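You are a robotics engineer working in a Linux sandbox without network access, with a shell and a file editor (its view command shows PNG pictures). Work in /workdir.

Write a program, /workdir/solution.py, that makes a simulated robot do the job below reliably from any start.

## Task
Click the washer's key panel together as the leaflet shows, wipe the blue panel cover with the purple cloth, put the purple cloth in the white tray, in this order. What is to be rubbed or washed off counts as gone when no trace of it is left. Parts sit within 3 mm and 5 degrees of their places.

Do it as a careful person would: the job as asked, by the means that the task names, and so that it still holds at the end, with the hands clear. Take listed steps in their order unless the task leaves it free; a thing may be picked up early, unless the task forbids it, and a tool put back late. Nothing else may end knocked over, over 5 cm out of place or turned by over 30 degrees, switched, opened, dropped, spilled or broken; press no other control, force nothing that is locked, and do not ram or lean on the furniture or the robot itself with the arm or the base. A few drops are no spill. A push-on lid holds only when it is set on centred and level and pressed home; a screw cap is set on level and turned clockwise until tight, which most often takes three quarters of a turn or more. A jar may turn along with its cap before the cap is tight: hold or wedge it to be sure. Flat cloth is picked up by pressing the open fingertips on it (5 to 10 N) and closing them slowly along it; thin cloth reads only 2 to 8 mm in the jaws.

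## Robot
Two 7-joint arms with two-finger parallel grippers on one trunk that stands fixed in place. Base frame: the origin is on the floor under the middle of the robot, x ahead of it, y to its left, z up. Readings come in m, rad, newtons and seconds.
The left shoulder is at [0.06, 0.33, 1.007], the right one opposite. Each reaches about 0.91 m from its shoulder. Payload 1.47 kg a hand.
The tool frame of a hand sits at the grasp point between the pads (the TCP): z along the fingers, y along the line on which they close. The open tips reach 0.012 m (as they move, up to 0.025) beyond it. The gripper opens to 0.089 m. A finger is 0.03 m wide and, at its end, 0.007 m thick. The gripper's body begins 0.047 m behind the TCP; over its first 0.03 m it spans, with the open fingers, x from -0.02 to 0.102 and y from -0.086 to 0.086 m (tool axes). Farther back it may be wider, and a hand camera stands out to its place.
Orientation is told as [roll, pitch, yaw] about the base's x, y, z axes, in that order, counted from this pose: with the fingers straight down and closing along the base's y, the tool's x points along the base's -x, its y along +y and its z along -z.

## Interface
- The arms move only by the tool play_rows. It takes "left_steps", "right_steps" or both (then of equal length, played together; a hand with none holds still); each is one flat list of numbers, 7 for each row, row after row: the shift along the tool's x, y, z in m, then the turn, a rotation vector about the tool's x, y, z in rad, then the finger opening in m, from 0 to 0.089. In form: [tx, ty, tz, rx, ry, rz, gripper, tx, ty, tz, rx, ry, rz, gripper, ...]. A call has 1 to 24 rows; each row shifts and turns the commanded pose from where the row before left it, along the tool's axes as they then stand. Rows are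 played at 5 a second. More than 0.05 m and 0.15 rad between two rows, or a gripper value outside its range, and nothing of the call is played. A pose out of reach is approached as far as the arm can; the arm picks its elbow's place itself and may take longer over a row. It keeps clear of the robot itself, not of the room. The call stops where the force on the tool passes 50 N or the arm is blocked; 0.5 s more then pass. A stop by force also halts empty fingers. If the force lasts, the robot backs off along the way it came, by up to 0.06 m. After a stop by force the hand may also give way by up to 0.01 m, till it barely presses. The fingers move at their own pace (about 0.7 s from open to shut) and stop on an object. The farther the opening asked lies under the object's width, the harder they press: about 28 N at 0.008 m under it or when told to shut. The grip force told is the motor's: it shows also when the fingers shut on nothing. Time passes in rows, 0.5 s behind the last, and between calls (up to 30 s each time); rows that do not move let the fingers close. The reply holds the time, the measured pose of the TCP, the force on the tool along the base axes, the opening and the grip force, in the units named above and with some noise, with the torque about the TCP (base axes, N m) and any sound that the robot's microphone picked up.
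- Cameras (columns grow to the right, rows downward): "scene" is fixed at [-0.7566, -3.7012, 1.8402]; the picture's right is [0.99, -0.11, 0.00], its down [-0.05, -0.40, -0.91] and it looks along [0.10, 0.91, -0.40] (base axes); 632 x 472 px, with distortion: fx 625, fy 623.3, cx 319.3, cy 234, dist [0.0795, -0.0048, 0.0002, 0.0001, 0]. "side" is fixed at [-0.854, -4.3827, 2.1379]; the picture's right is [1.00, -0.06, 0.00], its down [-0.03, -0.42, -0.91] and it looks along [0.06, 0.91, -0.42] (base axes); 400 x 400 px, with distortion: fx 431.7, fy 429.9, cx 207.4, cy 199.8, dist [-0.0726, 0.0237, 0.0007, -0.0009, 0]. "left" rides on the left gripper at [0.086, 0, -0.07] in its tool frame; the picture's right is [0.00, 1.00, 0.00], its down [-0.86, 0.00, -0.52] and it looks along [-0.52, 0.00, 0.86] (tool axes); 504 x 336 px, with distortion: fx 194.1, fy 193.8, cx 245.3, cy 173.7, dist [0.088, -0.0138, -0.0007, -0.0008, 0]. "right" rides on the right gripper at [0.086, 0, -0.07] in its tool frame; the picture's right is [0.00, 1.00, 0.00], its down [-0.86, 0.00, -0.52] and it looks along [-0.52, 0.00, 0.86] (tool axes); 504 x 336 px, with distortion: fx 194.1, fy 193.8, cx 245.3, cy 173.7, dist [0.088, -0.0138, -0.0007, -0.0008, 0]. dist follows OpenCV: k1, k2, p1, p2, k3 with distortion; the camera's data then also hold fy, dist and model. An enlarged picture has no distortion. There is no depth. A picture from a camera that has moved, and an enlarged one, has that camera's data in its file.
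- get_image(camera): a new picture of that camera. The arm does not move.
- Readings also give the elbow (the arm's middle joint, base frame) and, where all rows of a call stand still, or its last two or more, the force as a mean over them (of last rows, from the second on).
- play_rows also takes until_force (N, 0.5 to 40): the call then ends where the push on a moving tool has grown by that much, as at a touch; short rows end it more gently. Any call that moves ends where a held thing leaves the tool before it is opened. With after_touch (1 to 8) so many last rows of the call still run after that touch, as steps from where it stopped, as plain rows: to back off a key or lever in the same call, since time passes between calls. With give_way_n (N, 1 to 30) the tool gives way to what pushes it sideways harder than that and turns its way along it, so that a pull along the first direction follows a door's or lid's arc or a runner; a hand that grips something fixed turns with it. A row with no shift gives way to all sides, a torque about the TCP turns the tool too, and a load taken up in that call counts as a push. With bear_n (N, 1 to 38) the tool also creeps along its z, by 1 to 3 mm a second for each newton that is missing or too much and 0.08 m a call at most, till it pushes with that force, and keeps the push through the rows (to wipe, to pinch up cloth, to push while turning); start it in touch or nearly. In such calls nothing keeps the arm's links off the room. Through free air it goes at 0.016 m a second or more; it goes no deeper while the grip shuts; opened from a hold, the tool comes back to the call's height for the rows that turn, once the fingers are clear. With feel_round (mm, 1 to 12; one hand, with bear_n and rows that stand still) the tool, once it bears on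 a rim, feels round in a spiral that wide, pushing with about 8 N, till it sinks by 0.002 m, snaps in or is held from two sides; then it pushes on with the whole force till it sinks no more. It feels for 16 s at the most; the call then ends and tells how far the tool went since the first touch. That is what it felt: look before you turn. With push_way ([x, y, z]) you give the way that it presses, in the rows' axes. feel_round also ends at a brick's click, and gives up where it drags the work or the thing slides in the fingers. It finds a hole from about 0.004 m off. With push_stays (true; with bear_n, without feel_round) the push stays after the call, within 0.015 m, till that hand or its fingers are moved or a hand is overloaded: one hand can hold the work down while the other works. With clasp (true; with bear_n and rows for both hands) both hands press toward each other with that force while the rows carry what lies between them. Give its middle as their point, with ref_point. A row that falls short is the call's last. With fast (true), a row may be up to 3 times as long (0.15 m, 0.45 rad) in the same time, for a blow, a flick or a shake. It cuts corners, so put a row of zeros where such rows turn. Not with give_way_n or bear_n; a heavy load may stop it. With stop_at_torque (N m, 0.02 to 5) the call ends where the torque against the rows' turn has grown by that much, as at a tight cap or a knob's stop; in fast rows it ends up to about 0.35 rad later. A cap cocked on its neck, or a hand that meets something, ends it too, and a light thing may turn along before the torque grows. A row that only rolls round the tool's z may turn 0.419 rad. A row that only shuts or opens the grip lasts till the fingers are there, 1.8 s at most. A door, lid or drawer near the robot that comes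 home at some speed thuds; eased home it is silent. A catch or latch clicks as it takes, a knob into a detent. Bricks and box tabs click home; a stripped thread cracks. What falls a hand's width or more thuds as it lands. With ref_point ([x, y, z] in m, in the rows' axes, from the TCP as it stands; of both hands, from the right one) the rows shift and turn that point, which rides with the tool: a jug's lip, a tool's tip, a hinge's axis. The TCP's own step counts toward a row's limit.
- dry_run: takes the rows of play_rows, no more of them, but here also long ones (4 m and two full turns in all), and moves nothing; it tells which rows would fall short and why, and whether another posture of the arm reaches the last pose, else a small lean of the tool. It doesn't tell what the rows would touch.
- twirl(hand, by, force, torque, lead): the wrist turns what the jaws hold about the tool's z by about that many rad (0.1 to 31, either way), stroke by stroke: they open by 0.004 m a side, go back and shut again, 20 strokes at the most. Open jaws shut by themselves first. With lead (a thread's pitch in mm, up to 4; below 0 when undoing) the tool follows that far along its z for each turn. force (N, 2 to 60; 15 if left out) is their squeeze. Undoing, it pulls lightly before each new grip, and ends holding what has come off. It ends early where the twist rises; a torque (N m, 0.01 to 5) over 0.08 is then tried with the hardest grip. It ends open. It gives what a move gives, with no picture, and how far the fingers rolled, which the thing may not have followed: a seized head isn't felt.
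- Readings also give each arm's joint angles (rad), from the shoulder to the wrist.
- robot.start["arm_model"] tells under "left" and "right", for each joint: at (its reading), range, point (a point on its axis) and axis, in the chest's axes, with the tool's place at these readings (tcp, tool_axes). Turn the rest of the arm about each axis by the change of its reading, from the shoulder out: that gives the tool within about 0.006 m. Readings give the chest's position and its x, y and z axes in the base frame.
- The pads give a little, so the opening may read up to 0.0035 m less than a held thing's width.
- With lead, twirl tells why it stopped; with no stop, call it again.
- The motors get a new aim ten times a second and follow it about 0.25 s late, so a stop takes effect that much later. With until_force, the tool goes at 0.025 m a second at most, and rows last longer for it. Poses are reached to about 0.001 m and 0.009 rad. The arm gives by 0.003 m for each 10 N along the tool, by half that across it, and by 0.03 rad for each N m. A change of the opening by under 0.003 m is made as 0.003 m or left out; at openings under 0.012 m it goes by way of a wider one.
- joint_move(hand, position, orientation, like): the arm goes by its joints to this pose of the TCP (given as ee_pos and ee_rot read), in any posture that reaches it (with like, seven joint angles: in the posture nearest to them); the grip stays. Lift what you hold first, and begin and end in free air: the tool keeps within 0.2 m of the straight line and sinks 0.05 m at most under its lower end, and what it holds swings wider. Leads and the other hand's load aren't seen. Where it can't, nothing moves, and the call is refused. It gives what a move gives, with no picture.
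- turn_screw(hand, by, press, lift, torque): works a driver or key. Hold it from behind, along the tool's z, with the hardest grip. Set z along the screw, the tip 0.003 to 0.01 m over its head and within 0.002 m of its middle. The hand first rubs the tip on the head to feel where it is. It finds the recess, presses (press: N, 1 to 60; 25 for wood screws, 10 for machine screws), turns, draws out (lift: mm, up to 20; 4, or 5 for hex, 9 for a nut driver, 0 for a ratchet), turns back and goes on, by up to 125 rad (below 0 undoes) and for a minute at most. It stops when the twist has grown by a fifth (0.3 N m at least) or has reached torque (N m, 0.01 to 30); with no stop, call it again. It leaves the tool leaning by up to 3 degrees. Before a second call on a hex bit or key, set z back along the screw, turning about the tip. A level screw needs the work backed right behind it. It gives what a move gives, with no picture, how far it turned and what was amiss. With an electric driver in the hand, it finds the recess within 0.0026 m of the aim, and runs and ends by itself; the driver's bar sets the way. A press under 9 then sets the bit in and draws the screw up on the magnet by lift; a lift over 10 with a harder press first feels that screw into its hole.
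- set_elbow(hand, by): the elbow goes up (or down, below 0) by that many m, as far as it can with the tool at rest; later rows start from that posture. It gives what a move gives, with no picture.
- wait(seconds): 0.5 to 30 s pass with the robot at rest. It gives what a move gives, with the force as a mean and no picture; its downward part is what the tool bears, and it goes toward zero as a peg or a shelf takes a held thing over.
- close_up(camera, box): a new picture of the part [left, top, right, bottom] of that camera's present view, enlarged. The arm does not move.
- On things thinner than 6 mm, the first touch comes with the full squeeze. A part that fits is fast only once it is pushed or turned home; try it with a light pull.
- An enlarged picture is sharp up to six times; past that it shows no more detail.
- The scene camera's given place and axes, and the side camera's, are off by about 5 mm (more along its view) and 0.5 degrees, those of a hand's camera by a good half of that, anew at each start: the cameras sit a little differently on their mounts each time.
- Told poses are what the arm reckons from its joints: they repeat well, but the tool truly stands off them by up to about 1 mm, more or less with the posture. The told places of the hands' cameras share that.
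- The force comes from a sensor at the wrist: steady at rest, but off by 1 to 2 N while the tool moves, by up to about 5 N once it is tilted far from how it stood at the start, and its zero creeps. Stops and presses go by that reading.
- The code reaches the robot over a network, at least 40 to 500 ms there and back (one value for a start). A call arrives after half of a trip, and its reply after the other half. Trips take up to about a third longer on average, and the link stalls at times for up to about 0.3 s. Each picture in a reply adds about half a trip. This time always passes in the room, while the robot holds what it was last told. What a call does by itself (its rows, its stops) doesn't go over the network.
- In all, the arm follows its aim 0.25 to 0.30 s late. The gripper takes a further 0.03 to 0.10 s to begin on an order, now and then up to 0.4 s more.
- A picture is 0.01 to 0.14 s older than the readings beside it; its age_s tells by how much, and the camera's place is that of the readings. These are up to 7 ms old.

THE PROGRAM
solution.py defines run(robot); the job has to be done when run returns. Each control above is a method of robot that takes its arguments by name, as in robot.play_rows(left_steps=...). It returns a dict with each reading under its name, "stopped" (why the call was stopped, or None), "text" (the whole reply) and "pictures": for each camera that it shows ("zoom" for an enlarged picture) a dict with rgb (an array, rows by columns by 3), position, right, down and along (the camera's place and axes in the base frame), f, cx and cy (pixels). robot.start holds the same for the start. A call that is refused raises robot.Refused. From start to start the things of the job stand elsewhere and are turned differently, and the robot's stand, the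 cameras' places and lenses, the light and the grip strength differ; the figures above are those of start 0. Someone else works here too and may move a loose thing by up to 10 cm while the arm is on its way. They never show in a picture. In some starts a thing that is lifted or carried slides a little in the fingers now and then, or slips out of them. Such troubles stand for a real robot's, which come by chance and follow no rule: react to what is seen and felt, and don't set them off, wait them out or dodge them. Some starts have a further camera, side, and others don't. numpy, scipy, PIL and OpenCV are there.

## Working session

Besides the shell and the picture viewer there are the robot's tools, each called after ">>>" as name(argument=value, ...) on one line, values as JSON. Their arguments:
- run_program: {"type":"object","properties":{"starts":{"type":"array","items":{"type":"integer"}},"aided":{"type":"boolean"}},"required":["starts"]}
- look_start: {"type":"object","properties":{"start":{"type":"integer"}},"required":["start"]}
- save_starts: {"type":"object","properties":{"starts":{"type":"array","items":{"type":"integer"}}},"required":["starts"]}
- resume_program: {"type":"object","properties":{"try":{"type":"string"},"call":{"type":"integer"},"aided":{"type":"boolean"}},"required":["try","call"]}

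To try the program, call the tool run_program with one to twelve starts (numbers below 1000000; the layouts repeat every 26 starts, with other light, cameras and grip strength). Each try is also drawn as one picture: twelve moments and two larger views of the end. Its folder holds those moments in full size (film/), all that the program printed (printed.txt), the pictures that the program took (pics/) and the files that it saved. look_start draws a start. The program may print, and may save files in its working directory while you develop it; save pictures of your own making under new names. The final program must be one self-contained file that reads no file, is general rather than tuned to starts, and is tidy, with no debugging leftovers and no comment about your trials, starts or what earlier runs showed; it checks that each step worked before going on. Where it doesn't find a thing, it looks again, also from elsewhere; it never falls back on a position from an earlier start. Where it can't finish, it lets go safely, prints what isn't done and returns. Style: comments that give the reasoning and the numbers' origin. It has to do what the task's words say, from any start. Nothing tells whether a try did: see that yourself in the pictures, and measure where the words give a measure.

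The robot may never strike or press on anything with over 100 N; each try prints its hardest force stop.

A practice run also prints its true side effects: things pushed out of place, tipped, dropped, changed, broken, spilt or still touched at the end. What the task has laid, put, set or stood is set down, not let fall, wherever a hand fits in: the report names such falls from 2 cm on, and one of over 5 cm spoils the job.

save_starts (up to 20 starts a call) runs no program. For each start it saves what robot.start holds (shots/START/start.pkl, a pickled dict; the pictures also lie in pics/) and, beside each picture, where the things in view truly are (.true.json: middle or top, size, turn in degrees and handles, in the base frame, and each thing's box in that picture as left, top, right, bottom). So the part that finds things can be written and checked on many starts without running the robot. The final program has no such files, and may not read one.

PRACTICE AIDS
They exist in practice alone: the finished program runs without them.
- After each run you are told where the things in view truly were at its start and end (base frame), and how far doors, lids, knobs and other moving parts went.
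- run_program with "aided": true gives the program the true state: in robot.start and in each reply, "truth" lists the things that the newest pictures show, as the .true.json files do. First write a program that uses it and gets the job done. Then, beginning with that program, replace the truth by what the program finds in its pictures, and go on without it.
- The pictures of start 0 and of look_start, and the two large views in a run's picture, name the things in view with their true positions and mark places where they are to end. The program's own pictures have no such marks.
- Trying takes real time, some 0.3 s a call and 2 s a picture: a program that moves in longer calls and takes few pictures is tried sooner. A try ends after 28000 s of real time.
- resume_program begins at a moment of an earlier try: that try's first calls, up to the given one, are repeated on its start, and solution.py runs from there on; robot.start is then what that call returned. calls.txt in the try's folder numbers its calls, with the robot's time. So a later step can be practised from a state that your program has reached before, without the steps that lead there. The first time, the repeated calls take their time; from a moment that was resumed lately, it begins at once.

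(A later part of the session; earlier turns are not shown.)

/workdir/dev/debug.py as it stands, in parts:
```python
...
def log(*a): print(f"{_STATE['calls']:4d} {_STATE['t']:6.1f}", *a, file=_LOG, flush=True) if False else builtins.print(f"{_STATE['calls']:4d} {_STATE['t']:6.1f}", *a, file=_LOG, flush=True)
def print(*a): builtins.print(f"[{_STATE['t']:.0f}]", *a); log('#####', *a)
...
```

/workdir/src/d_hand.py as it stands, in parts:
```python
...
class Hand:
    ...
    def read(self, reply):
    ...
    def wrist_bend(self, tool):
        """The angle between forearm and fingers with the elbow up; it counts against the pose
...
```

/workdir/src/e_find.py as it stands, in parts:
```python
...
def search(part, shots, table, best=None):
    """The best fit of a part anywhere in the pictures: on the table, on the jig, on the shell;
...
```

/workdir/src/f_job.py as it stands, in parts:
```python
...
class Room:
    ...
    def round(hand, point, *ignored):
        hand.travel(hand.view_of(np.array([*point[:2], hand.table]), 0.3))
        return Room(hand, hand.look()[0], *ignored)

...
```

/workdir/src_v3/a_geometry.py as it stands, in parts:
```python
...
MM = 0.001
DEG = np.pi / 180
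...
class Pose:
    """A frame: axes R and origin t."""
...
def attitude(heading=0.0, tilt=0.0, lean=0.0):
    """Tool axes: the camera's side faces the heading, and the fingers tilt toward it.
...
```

>>> run_program(starts=[88,89,90,91,92,93,94,95,96,97], aided=true)

```text
start 88: the program ran to its end; ended at 816 s after 496 calls; force stops 0; side effects: none; picture: runs/053_start88/film.png
truly, at the start (base frame, m): green circuit board middle [0.668, 0.043, 0.747], turned -90.0 degrees; black display block middle [0.773, -0.267, 0.746], turned -89.0 degrees; blue panel cover middle [0.567, 0.123, 0.747], turned -82.0 degrees; silver key cap middle [0.718, -0.223, 0.75], turned 145.0 degrees; silver key cap middle [0.585, -0.107, 0.75], turned 168.0 degrees; silver key cap middle [0.577, -0.313, 0.75], turned -150.0 degrees; silver key cap middle [0.711, -0.282, 0.75], turned 177.0 degrees; red key cap middle [0.606, -0.227, 0.75], turned -147.0 degrees; green key cap middle [0.64, -0.303, 0.75], turned -144.0 degrees; purple cloth middle [0.62, 0.382, 0.743], its own corners [[0.53, 0.426, 0.742], [0.531, 0.425, 0.745], [0.71, 0.421, 0.745], [0.709, 0.424, 0.742]], 56% lying open; panel tray top [0.86, 0.385, 0.744], turned -90.0 degrees
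truly, at the end (base frame, m): green circuit board middle [0.759, 0.05, 0.767], turned -90.0 degrees; black display block middle [0.759, 0.155, 0.769], turned -90.0 degrees; blue panel cover middle [0.759, 0.05, 0.772], turned -90.0 degrees; silver key cap middle [0.759, 0.01, 0.778], turned 156.0 degrees; silver key cap middle [0.759, -0.05, 0.778], turned -174.0 degrees; silver key cap middle [0.759, 0.04, 0.778], turned -120.0 degrees; silver key cap middle [0.759, -0.02, 0.778], turned -171.0 degrees; red key cap middle [0.759, -0.083, 0.778], turned -115.0 degrees; green key cap middle [0.759, -0.115, 0.778], turned -115.0 degrees; purple cloth middle [0.881, 0.371, 0.758], its own corners [[0.861, 0.353, 0.746], [0.859, 0.344, 0.747], [0.862, 0.432, 0.746], [0.868, 0.363, 0.745]], 27% lying open; panel tray top [0.86, 0.385, 0.744], turned -90.0 degrees; white tray middle [0.86, 0.385, 0.755], turned -90.0 degrees; beige panel shell middle [0.759, 0.05, 0.764], turned -90.0 degrees
[0] plan {'board': [6], 'displayR': [], 'display': [], 'cover': [4], 'cap': [146], 'cloth': []}
[15]   the left arm was stopped: stopped in row 11 (left hand): the arm was blocked (forearm on something outside); the commanded pose is now the measured one
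[112] STAGED DROP board 6 [717.6  69.7 814.9] [180.  -14.9  -0.1]
[114]   the green circuit board slipped out of the fingers
[144] Done: the board on its pins
[254] Done: the display on its header
[282] STAGED DROP cover 4 [578.6 147.8 811.7] [-179.8  -30.1  -83.2]
[284]   the blue cover slipped out of the fingers
[400] Done: the cover on the shell
[453] Done: the silver cap in hole 1
[499] Done: the silver cap in hole 2
[545] Done: the silver cap in hole 3
[588] Done: the silver cap in hole 4
[632] Done: the red cap in hole 5
[678] Done: the green cap in hole 6
[680] Done: the check of the caps
[793] Done: the cover wiped
[816] Done: the cloth in the tray

start 89: the program ran to its end; ended at 855 s after 475 calls; force stops 0; side effects: none; picture: runs/053_start89/film.png
truly, at the start (base frame, m): green circuit board middle [0.651, 0.132, 0.747], turned -88.0 degrees; black display block middle [0.765, -0.233, 0.746], turned -96.0 degrees; blue panel cover middle [0.561, 0.012, 0.747], turned -87.0 degrees; silver key cap middle [0.711, -0.308, 0.75], turned 175.0 degrees; silver key cap middle [0.634, -0.19, 0.75], turned -154.0 degrees; silver key cap middle [0.702, -0.207, 0.75], turned 158.0 degrees; silver key cap middle [0.646, -0.146, 0.75], turned 175.0 degrees; red key cap middle [0.64, -0.241, 0.75], turned -170.0 degrees; green key cap middle [0.599, -0.29, 0.75], turned 149.0 degrees; purple cloth middle [0.62, 0.382, 0.743], its own corners [[0.53, 0.426, 0.742], [0.531, 0.425, 0.745], [0.71, 0.421, 0.745], [0.709, 0.424, 0.742]], 56% lying open; panel tray top [0.86, 0.385, 0.744], turned -90.0 degrees; white tray middle [0.86, 0.385, 0.755], turned -90.0 degrees; beige panel shell middle [0.76, 0.05, 0.764], turned -90.0 degrees
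truly, at the end (base frame, m): green circuit board middle [0.763, 0.051, 0.772], turned -90.0 degrees; black display block middle [0.763, 0.156, 0.773], turned -90.0 degrees; blue panel cover middle [0.709, 0.04, 0.757], turned -90.0 degrees; silver key cap middle [0.711, -0.308, 0.75], turned 175.0 degrees; silver key cap middle [0.634, -0.19, 0.75], turned -154.0 degrees; silver key cap middle [0.702, -0.207, 0.75], turned 158.0 degrees; silver key cap middle [0.646, -0.146, 0.75], turned 175.0 degrees; red key cap middle [0.64, -0.241, 0.75], turned -170.0 degrees; green key cap middle [0.599, -0.29, 0.75], turned 149.0 degrees; purple cloth middle [0.62, 0.382, 0.743], its own corners [[0.53, 0.426, 0.742], [0.531, 0.425, 0.745], [0.71, 0.421, 0.745], [0.709, 0.424, 0.742]], 56% lying open; panel tray top [0.86, 0.385, 0.744], turned -90.0 degrees; beige panel shell middle [0.763, 0.05, 0.769], turned -90.0 degrees; leaflet middle [1.0, -0.001, 0.873], turned -103.0 degrees; white tray middle [0.86, 0.385, 0.755], turned -90.0 degrees
[0] plan {'board': [], 'displayR': [], 'display': [], 'cover': [12], 'cap': [104], 'cloth': []}
[143] Done: the board on its pins
[300] Done: the display on its header
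[325] STAGED DROP cover 12 [723.8  76.6 811.6] [180.  -30.1 -89.1]
[327]   the blue cover slipped out of the fingers
[388]   the jaws did not close on the blue cover
[431]   the blue cover had to be slid clear first
[456]   the jaws did not close on the blue cover
[500]   the blue cover had to be slid clear first
[526]   the jaws did not close on the blue cover
[569]   the blue cover had to be slid clear first
[595]   the jaws did not close on the blue cover
[639]   the blue cover had to be slid clear first
[672]   the jaws did not close on the blue cover
[716]   the blue cover had to be slid clear first
[741]   the jaws did not close on the blue cover
[784]   the blue cover had to be slid clear first
[810]   the jaws did not close on the blue cover
[853]   the blue cover had to be slid clear first
[855] Giving up: 15 tries have failed. Not done: the cover on the shell, the silver cap in hole 1, the silver cap in hole 2, the silver cap in hole 3, the silver cap in hole 4, the red cap in hole 5, the green cap in hole 6, the check of the caps, the cover wiped, the cloth in the tray.

start 90: the program ran to its end; ended at 2190 s after 948 calls; force stops 0; side effects: none; picture: runs/053_start90/film.png
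truly, at the start (base frame, m): green circuit board middle [0.662, 0.121, 0.747], turned -93.0 degrees; black display block middle [0.781, -0.289, 0.746], turned -59.0 degrees; blue panel cover middle [0.569, 0.092, 0.747], turned -86.0 degrees; silver key cap middle [0.611, -0.143, 0.75], turned 155.0 degrees; silver key cap middle [0.665, -0.153, 0.75], turned -171.0 degrees; silver key cap middle [0.595, -0.309, 0.75], turned 146.0 degrees; silver key cap middle [0.583, -0.259, 0.75], turned -159.0 degrees; red key cap middle [0.635, -0.207, 0.75], turned -163.0 degrees; green key cap middle [0.667, -0.355, 0.75], turned 170.0 degrees; purple cloth middle [0.62, 0.382, 0.743], its own corners [[0.53, 0.426, 0.742], [0.531, 0.425, 0.745], [0.71, 0.421, 0.745], [0.709, 0.424, 0.742]], 56% lying open; panel tray top [0.86, 0.385, 0.744], turned -90.0 degrees; beige panel shell middle [0.76, 0.05, 0.764], turned -90.0 degrees
truly, at the end (base frame, m): green circuit board middle [0.759, 0.051, 0.767], turned -90.0 degrees; black display block middle [0.759, 0.156, 0.769], turned -90.0 degrees; blue panel cover middle [0.76, 0.05, 0.772], turned -90.0 degrees; silver key cap middle [0.759, -0.049, 0.778], turned 170.0 degrees; silver key cap middle [0.759, -0.019, 0.778], turned -155.0 degrees; silver key cap middle [0.759, 0.041, 0.778], turned 174.0 degrees; silver key cap middle [0.759, 0.011, 0.778], turned -135.0 degrees; red key cap middle [0.759, -0.082, 0.778], turned -150.0 degrees; green key cap middle [0.759, -0.114, 0.778], turned -159.0 degrees; purple cloth middle [0.873, 0.372, 0.761], its own corners [[0.869, 0.361, 0.758], [0.854, 0.416, 0.746], [0.844, 0.43, 0.746], [0.865, 0.36, 0.75]], 26% lying open; panel tray top [0.86, 0.385, 0.744], turned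 -90.0 degrees; white tray middle [0.86, 0.385, 0.755], turned -90.0 degrees; beige panel shell middle [0.76, 0.05, 0.764], turned -90.0 degrees
[0] plan {'board': [4], 'displayR': [24], 'display': [10], 'cover': [], 'cap': [51], 'cloth': [46]}
[91] STAGED DROP board 4 [673.4 135.  816.3] [179.9 -15.   -3.2]
[92]   the green circuit board slipped out of the fingers
[130] Done: the board on its pins
[178] STAGED DROP displayR 24 [658.1  -4.5 800. ] [179.8 -10.3 -89.9]
[180]   the black display slipped out of the fingers
[246] STAGED DROP display 10 [727.4 108.7 819.2] [-179.8  -20.2  -88.2]
[248]   the black display slipped out of the fingers
[320]   the black display is not to be found within the left hand's reach
[385]   the black display is not to be found within the right hand's reach
[450]   the black display is not to be found within the left hand's reach
[526]   the upturned display had to be slid clear first
[613]   the black display is not to be found within the right hand's reach
[707]   the black display is not to be found within the left hand's reach
[799]   the right arm cannot reach that far
[884]   the black display is not to be found within the right hand's reach
[978]   the black display is not to be found within the left hand's reach
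[1020]   the upturned display slipped out of the fingers
[1091]   the black display is not to be found within the right hand's reach
[1170]   the black display is not to be found within the left hand's reach
[1283]   the black display slipped out of the fingers
[1346]   the black display is not to be found within the left hand's reach
[1399]   the black display is not to be found within the right hand's reach
[1457]   the black display is not to be found within the left hand's reach
[1533]   the black display slipped out of the fingers
[1650] Done: the display on its header
[1720] Done: the cover on the shell
[1778] Done: the silver cap in hole 1
[1804] STAGED DROP cap 51 [760.6   9.2 826.2] [180.  -24.   -0.3]
[1806]   the cap slipped out of the fingers
[1826] Done: the silver cap in hole 2
[1874] Done: the silver cap in hole 3
[1922] Done: the silver cap in hole 4
[1970] Done: the red cap in hole 5
[2017] Done: the green cap in hole 6
[2019] Done: the check of the caps
[2126] Done: the cover wiped
[2134] STAGED DROP cloth 46 [655.1 337.3 939.1] [179.8 -25.8   0.1]
[2136]   the purple cloth slipped out of the fingers
[2190] Done: the cloth in the tray

start 91: the program ran to its end; ended at 2808 s after 1000 calls; force stops 0; side effects: none; picture: runs/053_start91/film.png
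truly, at the start (base frame, m): green circuit board middle [0.677, 0.131, 0.747], turned -91.0 degrees; black display block middle [0.719, -0.253, 0.746], turned -82.0 degrees; blue panel cover middle [0.572, 0.057, 0.747], turned -93.0 degrees; silver key cap middle [0.563, -0.257, 0.75], turned -158.0 degrees; silver key cap middle [0.643, -0.213, 0.75], turned -150.0 degrees; silver key cap middle [0.552, -0.333, 0.75], turned 143.0 degrees; silver key cap middle [0.627, -0.277, 0.75], turned -165.0 degrees; red key cap middle [0.667, -0.119, 0.75], turned -159.0 degrees; green key cap middle [0.54, -0.205, 0.75], turned -156.0 degrees; purple cloth middle [0.62, 0.382, 0.743], its own corners [[0.529, 0.426, 0.742], [0.531, 0.425, 0.745], [0.71, 0.421, 0.745], [0.708, 0.424, 0.742]], 56% lying open; panel tray top [0.86, 0.385, 0.744], turned -90.0 degrees
truly, at the end (base frame, m): green circuit board middle [0.76, 0.049, 0.767], turned -90.0 degrees; black display block middle [0.68, 0.111, 0.754], turned -90.0 degrees; blue panel cover middle [0.572, 0.057, 0.747], turned -93.0 degrees; silver key cap middle [0.563, -0.257, 0.75], turned -158.0 degrees; silver key cap middle [0.643, -0.213, 0.75], turned -150.0 degrees; silver key cap middle [0.552, -0.333, 0.75], turned 143.0 degrees; silver key cap middle [0.627, -0.277, 0.75], turned -165.0 degrees; red key cap middle [0.667, -0.119, 0.75], turned -159.0 degrees; green key cap middle [0.54, -0.205, 0.75], turned -156.0 degrees; purple cloth middle [0.62, 0.382, 0.743], its own corners [[0.529, 0.426, 0.742], [0.531, 0.425, 0.745], [0.71, 0.421, 0.745], [0.708, 0.424, 0.742]], 56% lying open; panel tray top [0.86, 0.385, 0.744], turned -90.0 degrees; beige panel shell middle [0.76, 0.05, 0.764], turned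 -90.0 degrees; leaflet middle [1.008, 0.03, 0.873], turned -97.0 degrees; white tray middle [0.86, 0.385, 0.755], turned -90.0 degrees
loth': [65]}
[121] Done: the board on its pins
[157] STAGED DROP displayR 3 [ 698.5 -248.2  800.9] [-179.8  -10.    97.8]
[158]   the black display slipped out of the fingers
[233] STAGED DROP display 8 [722.2 108.2 817.5] [179.9 -19.9 -89.9]
[235]   the black display slipped out of the fingers
[307]   the black display is not to be found within the left hand's reach
[367]   the black display is not to be found within the right hand's reach
[434]   the black display is not to be found within the left hand's reach
[489]   the upturned display is not to be found within the right hand's reach
[535]   the fingers met something on the way to the upturned display
[616]   the black display is not to be found within the right hand's reach
[706]   the black display is not to be found within the left hand's reach
[743]   the fingers met something on the way to the upturned display
[831]   the black display is not to be found within the right hand's reach
[920]   the black display is not to be found within the left hand's reach
[974]   the fingers met something on the way to the upturned display
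[1059]   the black display is not to be found within the right hand's reach
[1136]   the black display is not to be found within the left hand's reach
[1224]   the fingers met something on the way to the upturned display
[1299]   the black display is not to be found within the right hand's reach
[1377]   the black display is not to be found within the left hand's reach
[1420]   the fingertips find nothing where the part was seen
[1490]   the black display is not to be found within the right hand's reach
[1561]   the black display is not to be found within the left hand's reach
[1655]   the fingertips find nothing where the part was seen
[1748]   the black display is not to be found within the right hand's reach
[1856]   the black display is not to be found within the left hand's reach
[1932]   the upturned display is not to be found within the right hand's reach
[2145]   the jaws did not close on the upturned display
[2211]   the black display is not to be found within the right hand's reach
[2278]   the black display is not to be found within the left hand's reach
[2380]   the upturned display is not to be found within the right hand's reach
[2573]   the left arm cannot reach that far
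[2657]   the black display is not to be found within the right hand's reach
[2763]   the black display is not to be found within the left hand's reach
[2808] CUT OFF by the development wrapper

start 92: the program ran to its end; ended at 781 s after 468 calls; force stops 0; side effects: none; picture: runs/053_start92/film.png
truly, at the start (base frame, m): green circuit board middle [0.658, 0.096, 0.747], turned -90.0 degrees; black display block middle [0.733, -0.302, 0.746], turned -97.0 degrees; blue panel cover middle [0.576, 0.07, 0.747], turned -85.0 degrees; silver key cap middle [0.605, -0.159, 0.75], turned 157.0 degrees; silver key cap middle [0.67, -0.217, 0.75], turned -154.0 degrees; silver key cap middle [0.661, -0.39, 0.75], turned 177.0 degrees; silver key cap middle [0.638, -0.27, 0.75], turned 169.0 degrees; red key cap middle [0.561, -0.188, 0.75], turned 175.0 degrees; green key cap middle [0.644, -0.338, 0.75], turned -163.0 degrees; purple cloth middle [0.62, 0.382, 0.743], its own corners [[0.53, 0.426, 0.742], [0.531, 0.425, 0.745], [0.71, 0.421, 0.745], [0.709, 0.424, 0.742]], 56% lying open; panel tray top [0.86, 0.385, 0.744], turned -90.0 degrees; beige panel shell middle [0.76, 0.05, 0.764], turned -90.0 degrees
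truly, at the end (base frame, m): green circuit board middle [0.761, 0.05, 0.767], turned -90.0 degrees; black display block middle [0.746, 0.15, 0.776], turned -90.0 degrees; blue panel cover middle [0.576, 0.07, 0.747], turned -85.0 degrees; silver key cap middle [0.605, -0.159, 0.75], turned 157.0 degrees; silver key cap middle [0.638, -0.27, 0.75], turned 169.0 degrees; red key cap middle [0.561, -0.188, 0.75], turned 175.0 degrees; green key cap middle [0.644, -0.338, 0.75], turned -163.0 degrees; purple cloth middle [0.62, 0.382, 0.743], its own corners [[0.53, 0.426, 0.742], [0.531, 0.425, 0.745], [0.71, 0.421, 0.745], [0.709, 0.424, 0.742]], 56% lying open; panel tray top [0.86, 0.385, 0.744], turned -90.0 degrees; beige panel shell middle [0.761, 0.05, 0.764], turned -90.0 degrees; white tray middle [0.86, 0.385, 0.755], turned -90.0 degrees; leaflet middle [1.005, 0.01, 0.873], turned -77.0 degrees
[0] plan {'board': [3], 'displayR': [], 'display': [9], 'cover': [8], 'cap': [91], 'cloth': [74]}
[88] STAGED DROP board 3 [655.3 117.6 816.3] [180.  -15.   -0.4]
[90]   the green circuit board slipped out of the fingers
[124] Done: the board on its pins
[200] STAGED DROP display 9 [746.4 138.8 818.1] [-179.9  -20.1  -90.1]
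[202]   the black display slipped out of the fingers
[247]   the display lay beside its header and had to be slid on
[290]   the display lay beside its header and had to be slid on
[334]   the display lay beside its header and had to be slid on
[374]   the display lay beside its header and had to be slid on
[414]   the display lay beside its header and had to be slid on
[458]   the display lay beside its header and had to be slid on
[498]   the display lay beside its header and had to be slid on
[538]   the display lay beside its header and had to be slid on
[578]   the display lay beside its header and had to be slid on
[618]   the display lay beside its header and had to be slid on
[658]   the display lay beside its header and had to be slid on
[698]   the display lay beside its header and had to be slid on
[739]   the display lay beside its header and had to be slid on
[779]   the display lay beside its header and had to be slid on
[781] Giving up: 15 tries have failed. Not done: the display on its header, the cover on the shell, the silver cap in hole 1, the silver cap in hole 2, the silver cap in hole 3, the silver cap in hole 4, the red cap in hole 5, the green cap in hole 6, the check of the caps, the cover wiped, the cloth in the tray.

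start 93: the program ran to its end; ended at 1968 s after 811 calls; force stops 0; side effects: none; picture: runs/053_start93/film.png
truly, at the start (base frame, m): green circuit board middle [0.654, 0.01, 0.747], turned -86.0 degrees; black display block middle [0.727, -0.29, 0.746], turned -90.0 degrees; blue panel cover middle [0.562, 0.047, 0.747], turned -95.0 degrees; silver key cap middle [0.6, -0.255, 0.75], turned 156.0 degrees; silver key cap middle [0.665, -0.204, 0.75], turned 159.0 degrees; silver key cap middle [0.721, -0.39, 0.75], turned 148.0 degrees; silver key cap middle [0.772, -0.24, 0.75], turned -170.0 degrees; red key cap middle [0.598, -0.199, 0.75], turned -164.0 degrees; green key cap middle [0.674, -0.247, 0.75], turned -163.0 degrees; purple cloth middle [0.62, 0.382, 0.743], its own corners [[0.53, 0.426, 0.742], [0.531, 0.425, 0.745], [0.71, 0.421, 0.745], [0.709, 0.424, 0.742]], 56% lying open; panel tray top [0.86, 0.385, 0.744], turned -90.0 degrees; teal t-shirt middle [0.771, -0.689, 0.742], its own corners (two of the hem, then the upper outer ends) [[0.565, -0.887, 0.742], [0.518, -0.557, 0.742], [0.85, -0.424, 0.743], [0.92, -0.923, 0.743]], the middle of its top edge [0.972, -0.661, 0.742], 100% lying open
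truly, at the end (base frame, m): green circuit board middle [0.76, 0.051, 0.767], turned -90.0 degrees; black display block middle [0.76, 0.156, 0.769], turned -90.0 degrees; blue panel cover middle [0.76, 0.05, 0.772], turned -90.0 degrees; purple cloth middle [0.877, 0.363, 0.761], its own corners [[0.869, 0.399, 0.747], [0.865, 0.382, 0.745], [0.85, 0.428, 0.746], [0.864, 0.41, 0.75]], 31% lying open; panel tray top [0.86, 0.385, 0.744], turned -90.0 degrees; white tray middle [0.86, 0.385, 0.755], turned -90.0 degrees; beige panel shell middle [0.76, 0.05, 0.764], turned -90.0 degrees
[0] plan {'board': [4], 'displayR': [23], 'display': [7], 'cover': [], 'cap': [77], 'cloth': [85]}
[146] STAGED DROP board 4 [665.3  40.9 815.7] [179.7 -14.8   3.6]
[148]   the green circuit board slipped out of the fingers
[211] Done: the board on its pins
[290] STAGED DROP displayR 23 [659.9  45.1 801.9] [-179.9  -10.    89.7]
[292]   the black display slipped out of the fingers
[362]   the jaws did not close on the black display
[422] STAGED DROP display 7 [728.1 140.4 818.9] [180.  -20.4 -86. ]
[424]   the black display slipped out of the fingers
[515]   the black display is not to be found within the left hand's reach
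[581]   the black display is not to be found within the right hand's reach
[651]   the black display is not to be found within the left hand's reach
[725]   the jaws did not close on the upturned display
[817]   the black display is not to be found within the right hand's reach
[915]   the black display is not to be found within the left hand's reach
[1004]   the right arm cannot reach that far
[1093]   the black display is not to be found within the right hand's reach
[1178]   the black display is not to be found within the left hand's reach
[1343] Done: the display on its header
[1423] Done: the cover on the shell
[1456]   the cap slipped out of the fingers
[1518] Done: the silver cap in hole 1
[1541] STAGED DROP cap 77 [ 600.9 -254.8  793.9] [-179.8  -24.   -30.2]
[1543]   the cap slipped out of the fingers
[1589] Done: the silver cap in hole 2
[1652] Done: the silver cap in hole 3
[1706] Done: the silver cap in hole 4
[1759] Done: the red cap in hole 5
[1812] Done: the green cap in hole 6
[1814] Done: the check of the caps
[1940] Done: the cover wiped
[1968] Done: the cloth in the tray

start 94: the program ran to its end; ended at 937 s after 488 calls; force stops 0; side effects: none; picture: runs/053_start94/film.png
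truly, at the start (base frame, m): green circuit board middle [0.664, 0.06, 0.747], turned -93.0 degrees; black display block middle [0.77, -0.268, 0.746], turned -72.0 degrees; blue panel cover middle [0.574, 0.125, 0.747], turned -91.0 degrees; silver key cap middle [0.6, -0.141, 0.75], turned -157.0 degrees; silver key cap middle [0.689, -0.182, 0.75], turned 171.0 degrees; silver key cap middle [0.61, -0.317, 0.75], turned -150.0 degrees; silver key cap middle [0.648, -0.222, 0.75], turned 152.0 degrees; red key cap middle [0.702, -0.249, 0.75], turned 157.0 degrees; green key cap middle [0.685, -0.369, 0.75], turned -166.0 degrees; purple cloth middle [0.62, 0.382, 0.743], its own corners [[0.53, 0.426, 0.742], [0.531, 0.425, 0.745], [0.71, 0.421, 0.745], [0.709, 0.424, 0.742]], 56% lying open; panel tray top [0.86, 0.385, 0.744], turned -90.0 degrees; teal t-shirt middle [0.771, -0.689, 0.742], its own corners (two of the hem, then the upper outer ends) [[0.565, -0.887, 0.742], [0.518, -0.557, 0.742], [0.85, -0.424, 0.743], [0.92, -0.923, 0.743]], the middle of its top edge [0.972, -0.661, 0.742], 100% lying open
truly, at the end (base frame, m): green circuit board middle [0.759, 0.05, 0.767], turned -90.0 degrees; black display block middle [0.759, 0.155, 0.769], turned -90.0 degrees; blue panel cover middle [0.759, 0.05, 0.772], turned -90.0 degrees; purple cloth middle [0.876, 0.386, 0.76], its own corners [[0.868, 0.393, 0.745], [0.854, 0.4, 0.748], [0.854, 0.442, 0.754], [0.859, 0.437, 0.745]], 27% lying open; panel tray top [0.86, 0.385, 0.744], turned -90.0 degrees; white tray middle [0.86, 0.385, 0.755], turned -90.0 degrees; beige panel shell middle [0.759, 0.05, 0.764], turned -90.0 degrees
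[0] plan {'board': [6], 'displayR': [20], 'display': [], 'cover': [], 'cap': [71], 'cloth': []}
[112] STAGED DROP board 6 [719.5  76.8 815.8] [180.  -14.8  -0.9]
[114]   the green circuit board slipped out of the fingers
[156] Done: the board on its pins
[222] STAGED DROP displayR 20 [659.5 -41.7 800.8] [179.9 -10.2 -87.2]
[225]   the black display slipped out of the fingers
[346] Done: the display on its header
[416] Done: the cover on the shell
[492] Done: the silver cap in hole 1
[525] STAGED DROP cap 71 [758.2   9.8 819.4] [179.5 -25.8   0.3]
[527]   the cap slipped out of the fingers
[552] Done: the silver cap in hole 2
[608] Done: the silver cap in hole 3
[664] Done: the silver cap in hole 4
[721] Done: the red cap in hole 5
[780] Done: the green cap in hole 6
[782] Done: the check of the caps
[908] Done: the cover wiped
[937] Done: the cloth in the tray

start 95: the program ran to its end; ended at 1004 s after 645 calls; force stops 0; side effects: none; picture: runs/053_start95/film.png
truly, at the start (base frame, m): green circuit board middle [0.66, 0.096, 0.747], turned -92.0 degrees; black display block middle [0.755, -0.232, 0.746], turned -103.0 degrees; blue panel cover middle [0.562, 0.101, 0.747], turned -84.0 degrees; silver key cap middle [0.546, -0.148, 0.75], turned -145.0 degrees; silver key cap middle [0.656, -0.125, 0.75], turned -171.0 degrees; silver key cap middle [0.528, -0.309, 0.75], turned -178.0 degrees; silver key cap middle [0.584, -0.276, 0.75], turned -148.0 degrees; red key cap middle [0.673, -0.271, 0.75], turned -169.0 degrees; green key cap middle [0.699, -0.219, 0.75], turned -153.0 degrees; purple cloth middle [0.62, 0.382, 0.743], its own corners [[0.529, 0.426, 0.742], [0.531, 0.425, 0.745], [0.71, 0.421, 0.745], [0.708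, 0.424, 0.742]], 56% lying open; panel tray top [0.86, 0.385, 0.744], turned -90.0 degrees
truly, at the end (base frame, m): green circuit board middle [0.759, 0.051, 0.767], turned -90.0 degrees; black display block middle [0.76, 0.156, 0.769], turned -90.0 degrees; blue panel cover middle [0.759, 0.051, 0.772], turned -90.0 degrees; purple cloth middle [0.875, 0.372, 0.76], its own corners [[0.865, 0.376, 0.746], [0.854, 0.381, 0.747], [0.851, 0.427, 0.749], [0.855, 0.404, 0.745]], 28% lying open; panel tray top [0.86, 0.385, 0.744], turned -90.0 degrees; white tray middle [0.86, 0.385, 0.755], turned -90.0 degrees; beige panel shell middle [0.759, 0.051, 0.764], turned -90.0 degrees
[0] plan {'board': [11], 'displayR': [8], 'display': [6], 'cover': [], 'cap': [56], 'cloth': []}
[87] STAGED DROP board 11 [758.   72.8 816.8] [-178.5  -15.4   -1.6]
[89]   the green circuit board slipped out of the fingers
[127] Done: the board on its pins
[169]   the jaws did not close on the black display
[226] STAGED DROP displayR 8 [ 662.  -241.9  800.7] [-179.9  -10.1   79. ]
[228]   the black display slipped out of the fingers
[312] STAGED DROP display 6 [698.9  84.  820.2] [-179.8  -20.2  -91.4]
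[314]   the black display slipped out of the fingers
[330]   the fingers met something on the way to the black display
[388]   the black display had to be slid clear first
[476] Done: the display on its header
[540] Done: the cover on the shell
[596] Done: the silver cap in hole 1
[616] STAGED DROP cap 56 [ 594.7 -240.3  826.6] [179.8 -23.8 -26.1]
[618]   the cap slipped out of the fingers
[661] Done: the silver cap in hole 2
[707] Done: the silver cap in hole 3
[752] Done: the silver cap in hole 4
[801] Done: the red cap in hole 5
[845] Done: the green cap in hole 6
[847] Done: the check of the caps
[971] Done: the cover wiped
[1004] Done: the cloth in the tray

start 96: the program ran to its end; ended at 1861 s after 860 calls; force stops 0; side effects: none; picture: runs/053_start96/film.png
truly, at the start (base frame, m): green circuit board middle [0.639, 0.088, 0.747], turned -87.0 degrees; black display block middle [0.749, -0.275, 0.746], turned -60.0 degrees; blue panel cover middle [0.556, 0.07, 0.747], turned -88.0 degrees; silver key cap middle [0.532, -0.217, 0.75], turned 163.0 degrees; silver key cap middle [0.627, -0.162, 0.75], turned 168.0 degrees; silver key cap middle [0.553, -0.325, 0.75], turned 176.0 degrees; silver key cap middle [0.534, -0.156, 0.75], turned -154.0 degrees; red key cap middle [0.644, -0.205, 0.75], turned -164.0 degrees; green key cap middle [0.679, -0.292, 0.75], turned 149.0 degrees; purple cloth middle [0.62, 0.382, 0.743], its own corners [[0.53, 0.426, 0.742], [0.531, 0.425, 0.745], [0.71, 0.421, 0.745], [0.709, 0.424, 0.742]], 56% lying open; panel tray top [0.86, 0.385, 0.744], turned -90.0 degrees; beige panel shell middle [0.76, 0.05, 0.764], turned -90.0 degrees
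truly, at the end (base frame, m): green circuit board middle [0.76, 0.051, 0.767], turned -90.0 degrees; black display block middle [0.76, 0.156, 0.769], turned -90.0 degrees; blue panel cover middle [0.76, 0.05, 0.772], turned -90.0 degrees; silver key cap middle [0.759, 0.011, 0.778], turned -174.0 degrees; silver key cap middle [0.759, -0.019, 0.778], turned -179.0 degrees; silver key cap middle [0.76, 0.041, 0.778], turned -130.0 degrees; silver key cap middle [0.759, -0.049, 0.778], turned -138.0 degrees; red key cap middle [0.759, -0.082, 0.778], turned -144.0 degrees; green key cap middle [0.759, -0.114, 0.778], turned 179.0 degrees; purple cloth middle [0.855, 0.369, 0.756], its own corners [[0.793, 0.373, 0.746], [0.803, 0.385, 0.75], [0.845, 0.406, 0.747], [0.841, 0.402, 0.745]], 25% lying open; panel tray top [0.86, 0.385, 0.744], turned -90.0 degrees; white tray middle [0.86, 0.385, 0.755], turned -90.0 degrees; beige panel shell middle [0.76, 0.05, 0.764], turned -90.0 degrees
[0] plan {'board': [12], 'displayR': [10], 'display': [8], 'cover': [7], 'cap': [49], 'cloth': [29]}
[86] STAGED DROP board 12 [755.4  72.9 816.1] [-178.5  -15.5   -2. ]
[101] Done: the board on its pins
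[171] STAGED DROP displayR 10 [ 658.2 -212.2  800.3] [180.  -10.1 114.8]
[173]   the black display slipped out of the fingers
[232]   the black display is not to be found within the right hand's reach
[297]   the black display is not to be found within the left hand's reach
[353]   the fingers met something on the way to the upturned display
[434]   the black display is not to be found within the right hand's reach
[526]   the black display is not to be found within the left hand's reach
[587]   the upturned display had to be slid clear first
[650] STAGED DROP display 8 [722.6 110.9 818.2] [-179.8  -19.6  -89.6]
[652]   the black display slipped out of the fingers
[729]   the black display is not to be found within the left hand's reach
[793]   the black display is not to be found within the right hand's reach
[864]   the black display is not to be found within the left hand's reach
[907]   the jaws did not close on the upturned display
[999]   the black display is not to be found within the right hand's reach
[1082]   the black display is not to be found within the left hand's reach
[1244] Done: the display on its header
[1272] STAGED DROP cover 7 [629.4  94.1 812.3] [180.  -30.1 -88.8]
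[1274]   the blue cover slipped out of the fingers
[1354] Done: the cover on the shell
[1407] Done: the silver cap in hole 1
[1429] STAGED DROP cap 49 [709.8   8.9 826.4] [179.7 -24.2   0.1]
[1430]   the cap slipped out of the fingers
[1472] Done: the silver cap in hole 2
[1514] Done: the silver cap in hole 3
[1558] Done: the silver cap in hole 4
[1601] Done: the red cap in hole 5
[1647] Done: the green cap in hole 6
[1649] Done: the check of the caps
[1755] STAGED DROP cloth 29 [751.9 152.8 910.1] [180.  -25.2 -64.7]
[1757]   the purple cloth slipped out of the fingers
[1839] Done: the cover wiped
[1861] Done: the cloth in the tray

start 97: the program ran to its end; ended at 906 s after 546 calls; force stops 0; side effects: none; picture: runs/053_start97/film.png
truly, at the start (base frame, m): green circuit board middle [0.668, 0.036, 0.747], turned -93.0 degrees; black display block middle [0.749, -0.246, 0.746], turned -123.0 degrees; blue panel cover middle [0.57, 0.09, 0.747], turned -87.0 degrees; silver key cap middle [0.554, -0.269, 0.75], turned 168.0 degrees; silver key cap middle [0.663, -0.186, 0.75], turned 142.0 degrees; silver key cap middle [0.706, -0.376, 0.75], turned 173.0 degrees; silver key cap middle [0.643, -0.228, 0.75], turned 177.0 degrees; red key cap middle [0.61, -0.266, 0.75], turned 163.0 degrees; green key cap middle [0.646, -0.332, 0.75], turned 171.0 degrees; purple cloth middle [0.62, 0.382, 0.743], its own corners [[0.529, 0.426, 0.742], [0.531, 0.425, 0.745], [0.71, 0.421, 0.745], [0.708, 0.424, 0.742]], 56% lying open; panel tray top [0.86, 0.385, 0.744], turned -90.0 degrees; beige panel shell middle [0.76, 0.05, 0.764], turned -90.0 degrees
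truly, at the end (base frame, m): green circuit board middle [0.76, 0.051, 0.767], turned -90.0 degrees; black display block middle [0.76, 0.156, 0.769], turned -90.0 degrees; blue panel cover middle [0.76, 0.051, 0.772], turned -90.0 degrees; purple cloth middle [0.876, 0.369, 0.761], its own corners [[0.863, 0.404, 0.747], [0.862, 0.39, 0.746], [0.853, 0.437, 0.746], [0.864, 0.404, 0.75]], 30% lying open; panel tray top [0.86, 0.385, 0.744], turned -90.0 degrees; white tray middle [0.86, 0.385, 0.755], turned -90.0 degrees; beige panel shell middle [0.76, 0.051, 0.764], turned -90.0 degrees
[0] plan {'board': [], 'displayR': [6], 'display': [], 'cover': [9], 'cap': [], 'cloth': [75]}
[108] Done: the board on its pins
[145] STAGED DROP displayR 6 [ 680.1 -244.   800.5] [-179.9  -10.1   56.7]
[147]   the black display slipped out of the fingers
[265] Done: the display on its header
[289] STAGED DROP cover 9 [682.3  99.2 812.4] [179.8 -29.8 -88.6]
[291]   the blue cover slipped out of the fingers
[349]   the fingers met something on the way to the blue cover
[392]   the blue cover had to be slid clear first
[459] Done: the cover on the shell
[518] Done: the silver cap in hole 1
[569] Done: the silver cap in hole 2
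[618] Done: the silver cap in hole 3
[666] Done: the silver cap in hole 4
[714] Done: the red cap in hole 5
[763] Done: the green cap in hole 6
[765] Done: the check of the caps
[880] Done: the cover wiped
[906] Done: the cloth in the tray
```

```bash
cd /workdir; awk '$2<=45' runs/053_start88/log.txt | grep -v "fit " | sed 's/  */ /g; s/\[ /[/g' | cut -c1-250 | head -22; echo; for d in runs/049_* runs/053_*; do grep -E " L " $d/log.txt | awk -v d=$d '{for(i=1;i<=NF;i++) if($i ~ /^e=/){v=substr($i,3)+0; if(v>m){m=v; w=$4; t=$2}}} END{printf "%s:%s:%s@%s  ", substr(d,15), m, w, t}'; done
```

```text
 0 0.0 ##### plan {'board': [6], 'displayR': [], 'display': [], 'cover': [4], 'cap': [146], 'cloth': []}
 1 3.0 L face_forward<prepare n=12 p=[466.6 358.3 1050.8] a=[0. -0. -0.1] d=[0. 0.4 0.2] gap=88.8 F=[0.4 0.2 0.1] q=[-0.5 -0.3 0.4 2.1 0.1 1.3 -0.2] e=0.30
 2 6.1 R face_forward<prepare n=12 p=[392.4 -554.2 1073. ] a=[0.1 -0.1 -0.1] d=[0.7 -0.1 0.1] gap=88.8 F=[0.1 0. 0. ] q=[-0.5 -0.3 -0.1 2. -0. 1.4 -0.6] e=-0.32
 4 11.2 L travel<survey n=11 p=[583.5 80.8 955.3] a=[-0.2 30.9 0.2] d=[0.4 0.8 -0.4] gap=88.8 F=[0.3 0.1 0.2] q=[-0.3 0.2 0.8 2.1 -0.7 0.6 1. ] e=0.32
 5 11.2 PIC 1 left survey<calibrate []
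 6 15.2 L travel<calibrate n=13 p=[569.3 95.3 860.6] a=[-70.4 31.2 0.9] d=[0. 0. 0.] gap=88.8 F=[0.2 0.2 0.1] q=[-0.9 0.8 1.2 2.2 -0.7 0.4 -0.5] e=0.47 the left forearm leant on something, up to 28 N stops so far: 1 stopped in row 11 (left hand): the
 6 15.2 ##### the left arm was stopped: stopped in row 11 (left hand): the arm was blocked (forearm on something outside); the commanded pose is now the measured one
 7 16.8 L park<travel n=5 p=[569.4 97.1 898.2] a=[-69.8 30.8 0.4] d=[0.1 1.8 -1.8] gap=88.8 F=[0. 0.2 -0.1] q=[-0.9 0.8 1.4 2.1 -0.6 0.5 -0.5] e=0.47 the left forearm leant on something, up to 15 N stops so far: 1
 9 21.8 L travel<survey n=10 p=[583.9 79.7 956. ] a=[0.2 30.8 -0.3] d=[0.8 -0.3 0.3] gap=88.8 F=[0.4 0.2 0. ] q=[0.1 0.1 0.4 2.1 -0.6 0.5 1. ] e=0.30 stops so far: 1
 10 21.8 PIC 2 left survey<calibrate []
 11 26.6 L travel<calibrate n=14 p=[569.7 99.4 844.4] a=[-79.8 31.3 0.1] d=[0.9 0.3 -0.3] gap=88.8 F=[0.3 0.1 -0.2] q=[-0.7 0.6 1. 2.1 -0. 0.4 -1.2] e=0.41 stops so far: 1
 13 26.6 PIC 3 left calibrate<insist [(332, 504)]
 14 30.1 L travel<calibrate n=12 p=[583.3 51.4 851.3] a=[-40. 0.8 0.2] d=[-0.3 -0.4 0.5] gap=88.8 F=[0.3 0. -0.1] q=[0.1 0.6 0.5 1.7 -0.3 1. -0. ] e=0.29 stops so far: 1
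 16 30.1 PIC 4 left calibrate<insist [(332, 504)]
 17 33.2 L travel<calibrate n=11 p=[550.8 63.1 849.5] a=[-0.2 20.9 0.1] d=[-0.4 0.1 -0. ] gap=88.8 F=[0.4 0. 0.4] q=[0.3 0.3 0.2 2.1 -0.6 0.5 1. ] e=0.28 stops so far: 1
 19 33.2 PIC 5 left calibrate<insist [(332, 504)]
 20 36.4 L travel<calibrate n=11 p=[586.3 71.5 849.8] a=[40. 1.1 -0. ] d=[0.7 -0.2 -0.5] gap=88.8 F=[0.2 0. -0.1] q=[0.3 0.5 0.2 1.7 -0.1 0.9 1.2] e=0.27 stops so far: 1
 22 36.4 PIC 6 left calibrate<insist [(332, 504)]
 23 39.8 L travel<calibrate n=12 p=[567.4 24.7 844.4] a=[80. 30.9 -0.1] d=[0.1 -0.1 -0.2] gap=88.8 F=[0.2 -0.1 0. ] q=[0.8 0.8 -0.1 1.3 -0.4 1.4 2.3] e=0.17 stops so far: 1
 25 39.8 PIC 7 left calibrate<insist [(332, 504)]
 25 39.8 MOUNT [-2.9 1.2 -4.4] [-0.1 0.3 -0.1] cover [565.2 123.1 739.3] [-0.1 -0. -82.4] miss 0.88 5
 25 39.8 ROWS None

76:0.38:face_forward<prepare@3.2  77:0.38:face_forward<prepare@3.1  78:0.36:face_forward<prepare@3.0  79:0.37:face_forward<prepare@3.0  80:0.37:travel<find_cloth@1026.6  81:0.41:face_forward<prepare@3.2  82:0.38:face_forward<prepare@3.0  83:0.38:travel<calibrate@15.6  84:0.36:travel<take_cloth@695.5  85:0.37:travel<calibrate@15.1  86:0.38:face_forward<prepare@3.0  87:0.36:face_forward<prepare@3.1  88:0.47:travel<calibrate@15.2  89:0.44:travel<find@647.8  90:0.47:travel<find@1659.2  91:0.4:travel<calibrate@15.3  92:0.42:travel<calibrate@16.8  93:0.39:travel<find@1354.3  94:0.42:travel<find@358.3  95:0.48:travel<find@484.6  96:0.42:park<travel@911.2  97:0.43:travel<find@301.6  
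```

```bash
cd /workdir && grep -h "leant" runs/04[29]_*/log.txt runs/053_*/log.txt | sed 's/  */ /g; s/\[ /[/g; s/ d=.*F=[^]]*\]//' | cut -c1-190 | head; cat > dev/t35.py <<'EOF'
exec(open('/workdir/dev/lib.py').read())
import re
class H(Hand):
    def __init__(s): s.shoulder = np.array([0.06, 0.33, 1.007]); s.table = 0.74
h = H()
def num(l, k): return np.array([float(x) for x in re.search(k + r'=\[([^]]*)\]', l).group(1).split()])
rows = []
for d in sorted(glob.glob('/workdir/runs/049_*') + glob.glob('/workdir/runs/053_*') + glob.glob('/workdir/runs/042_*')):
    prev = None
    for l in open(d + '/log.txt'):
        w = l.split()
        if len(w) > 3 and w[2] == 'L' and ' e=' in l:
            cur = (int(w[0]), num(l, ' p') * MM, num(l, ' a') * DEG, num(l, ' q'), float(re.search(r' e=(\S+)', l).group(1)), w[3])
            if prev and 'park' not in prev[5] and int(w[4][2:]) > 6 and cur[0] - prev[0] < 5:
                path = [Pose(attitude(*(prev[2] + s * (cur[2] - prev[2]))), prev[1] + s * (cur[1] - prev[1])) for s in np.linspace(0, 1, 11)]
                b = [h.wrist_bend(p) for p in path]
                rows.append((cur[4], f"{d[-11:]} {w[1]} {cur[5]} e {prev[4]}->{cur[4]} q3 {prev[3][2]}->{cur[3][2]} q6 {prev[3][5]}->{cur[3][5]} a {(prev[2][:2]/DEG).round()}->{(cur[2][:2]/DEG).round()} p {cur[1].round(2)} bend {b[0]:.2f} min {min(b):.2f} end {b[-1]:.2f}", min(b), cur[4] - prev[4]))
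            prev = cur
rows.sort(reverse=True)
for r in rows[:22]: print(r[1])
b = np.array([(r[2], r[0], r[3]) for r in rows])
for lo, hi in ((-9, -0.2), (-0.2, 0), (0, .1), (.1, .2), (.2, .3), (.3, .4), (.4, 9)):
    m = (b[:, 0] > lo) & (b[:, 0] <= hi)
    if m.any(): print(lo, hi, m.sum(), b[m, 1].max(), np.percentile(b[m, 1], 90).round(2), b[m, 2].max().round(2))
EOF
python dev/t35.py
```

```text
 6 15.2 L travel<calibrate n=13 p=[569.3 95.3 860.6] a=[-70.4 31.2 0.9] q=[-0.9 0.8 1.2 2.2 -0.7 0.4 -0.5] e=0.47 the left forearm leant on something, up to 28 N stops so far: 1 stopped in r
 7 16.8 L park<travel n=5 p=[569.4 97.1 898.2] a=[-69.8 30.8 0.4] q=[-0.9 0.8 1.4 2.1 -0.6 0.5 -0.5] e=0.47 the left forearm leant on something, up to 15 N stops so far: 1
053_start95 487.2 park<travel e 0.48->0.48 q3 1.3->1.6 q6 0.5->0.6 a [-84.  30.]->[-84.  30.] p [0.51 0.16 0.9 ] bend 0.61 min 0.61 end 0.72
053_start95 484.6 travel<find e 0.21->0.48 q3 -0.2->1.3 q6 0.4->0.5 a [-0. 31.]->[-84.  30.] p [0.51 0.16 0.83] bend 0.41 min 0.13 end 0.61
053_start90 1662.1 park<travel e 0.47->0.47 q3 1.2->1.5 q6 0.5->0.7 a [-86.  30.]->[-86.  30.] p [0.51 0.15 0.9 ] bend 0.63 min 0.63 end 0.73
053_start90 1659.2 travel<find e 0.21->0.47 q3 -0.2->1.2 q6 0.4->0.5 a [ 0. 31.]->[-86.  30.] p [0.51 0.15 0.83] bend 0.42 min 0.14 end 0.63
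053_start88 15.2 travel<calibrate e 0.32->0.47 q3 0.8->1.2 q6 0.6->0.4 a [-0. 31.]->[-70.  31.] p [0.57 0.1  0.86] bend 0.47 min 0.20 end 0.51
053_start89 647.8 travel<find e 0.25->0.44 q3 0.1->1.1 q6 0.5->0.8 a [ 0. 31.]->[-90.  30.] p [0.66 0.1  0.84] bend 0.41 min 0.23 end 0.78
053_start97 301.6 travel<find e 0.19->0.43 q3 -0.4->1.1 q6 0.4->0.5 a [-0. 31.]->[-87.  30.] p [0.52 0.15 0.83] bend 0.41 min 0.14 end 0.64
053_start89 577.8 travel<find e 0.24->0.43 q3 0.0->1.1 q6 0.4->0.8 a [ 0. 31.]->[-90.  30.] p [0.66 0.1  0.84] bend 0.41 min 0.23 end 0.78
053_start97 408.3 travel<find e 0.4->0.42 q3 0.8->0.9 q6 0.8->0.7 a [-91.  30.]->[-90.  30.] p [0.61 0.12 0.83] bend 0.81 min 0.73 end 0.73
053_start97 401.0 travel<find e 0.2->0.42 q3 -0.3->0.9 q6 0.4->0.7 a [-0. 31.]->[-91.  30.] p [0.63 0.13 0.83] bend 0.41 min 0.21 end 0.76
053_start97 304.4 park<travel e 0.43->0.42 q3 1.1->1.4 q6 0.5->0.7 a [-87.  30.]->[-87.  30.] p [0.52 0.15 0.9 ] bend 0.64 min 0.64 end 0.74
053_start94 361.9 travel<find e 0.42->0.42 q3 1.0->0.9 q6 0.6->0.7 a [-91.  30.]->[-91.  30.] p [0.57 0.18 0.83] bend 0.70 min 0.70 end 0.74
053_start94 358.3 travel<find e 0.18->0.42 q3 -0.4->1.0 q6 0.4->0.6 a [ 0. 31.]->[-91.  30.] p [0.52 0.18 0.83] bend 0.42 min 0.15 end 0.70
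053_start92 16.8 travel<calibrate e 0.31->0.42 q3 0.5->1.1 q6 0.5->0.5 a [ 0. 31.]->[-80.  31.] p [0.58 0.05 0.85] bend 0.47 min 0.21 end 0.58
053_start89 607.0 travel<find e 0.23->0.42 q3 -0.0->1.0 q6 0.4->0.8 a [ 0. 31.]->[-90.  30.] p [0.66 0.1  0.84] bend 0.41 min 0.24 end 0.78
053_start89 508.9 travel<find e 0.22->0.42 q3 -0.1->1.0 q6 0.4->0.8 a [ 0. 31.]->[-90.  30.] p [0.66 0.1  0.84] bend 0.42 min 0.23 end 0.78
053_start88 262.4 travel<find e 0.18->0.42 q3 -0.4->1.2 q6 0.4->0.5 a [-0. 31.]->[-82.  30.] p [0.51 0.18 0.83] bend 0.41 min 0.12 end 0.62
053_start97 410.9 travel<find e 0.42->0.41 q3 0.9->0.8 q6 0.7->0.8 a [-90.  30.]->[-90.  30.] p [0.66 0.12 0.83] bend 0.73 min 0.73 end 0.78
053_start97 277.7 travel<find e 0.41->0.41 q3 1.1->0.9 q6 0.5->0.6 a [-88.  30.]->[-88.  30.] p [0.57 0.15 0.83] bend 0.64 min 0.64 end 0.68
053_start97 275.0 travel<find e 0.18->0.41 q3 -0.4->1.1 q6 0.4->0.5 a [ 0. 31.]->[-88.  30.] p [0.52 0.15 0.83] bend 0.41 min 0.14 end 0.64
053_start96 1252.2 travel<find e 0.18->0.41 q3 -0.4->1.1 q6 0.4->0.5 a [-0. 31.]->[-88.  30.] p [0.51 0.13 0.83] bend 0.41 min 0.14 end 0.62
053_start90 497.0 travel<move_display e 0.24->0.41 q3 0.1->0.8 q6 0.6->-0.1 a [-0. 31.]->[-48.  45.] p [0.68 0.12 0.83] bend 0.59 min -0.06 end 0.17
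-9 -0.2 1 0.37 0.37 0.04
-0.2 0 3 0.41 0.4 0.17
0 0.1 7 0.35 0.35 0.0
0.1 0.2 35 0.48 0.42 0.27
0.2 0.3 243 0.47 0.36 0.22
0.3 0.4 420 0.4 0.36 0.24
0.4 9 1393 0.48 0.36 0.24
```

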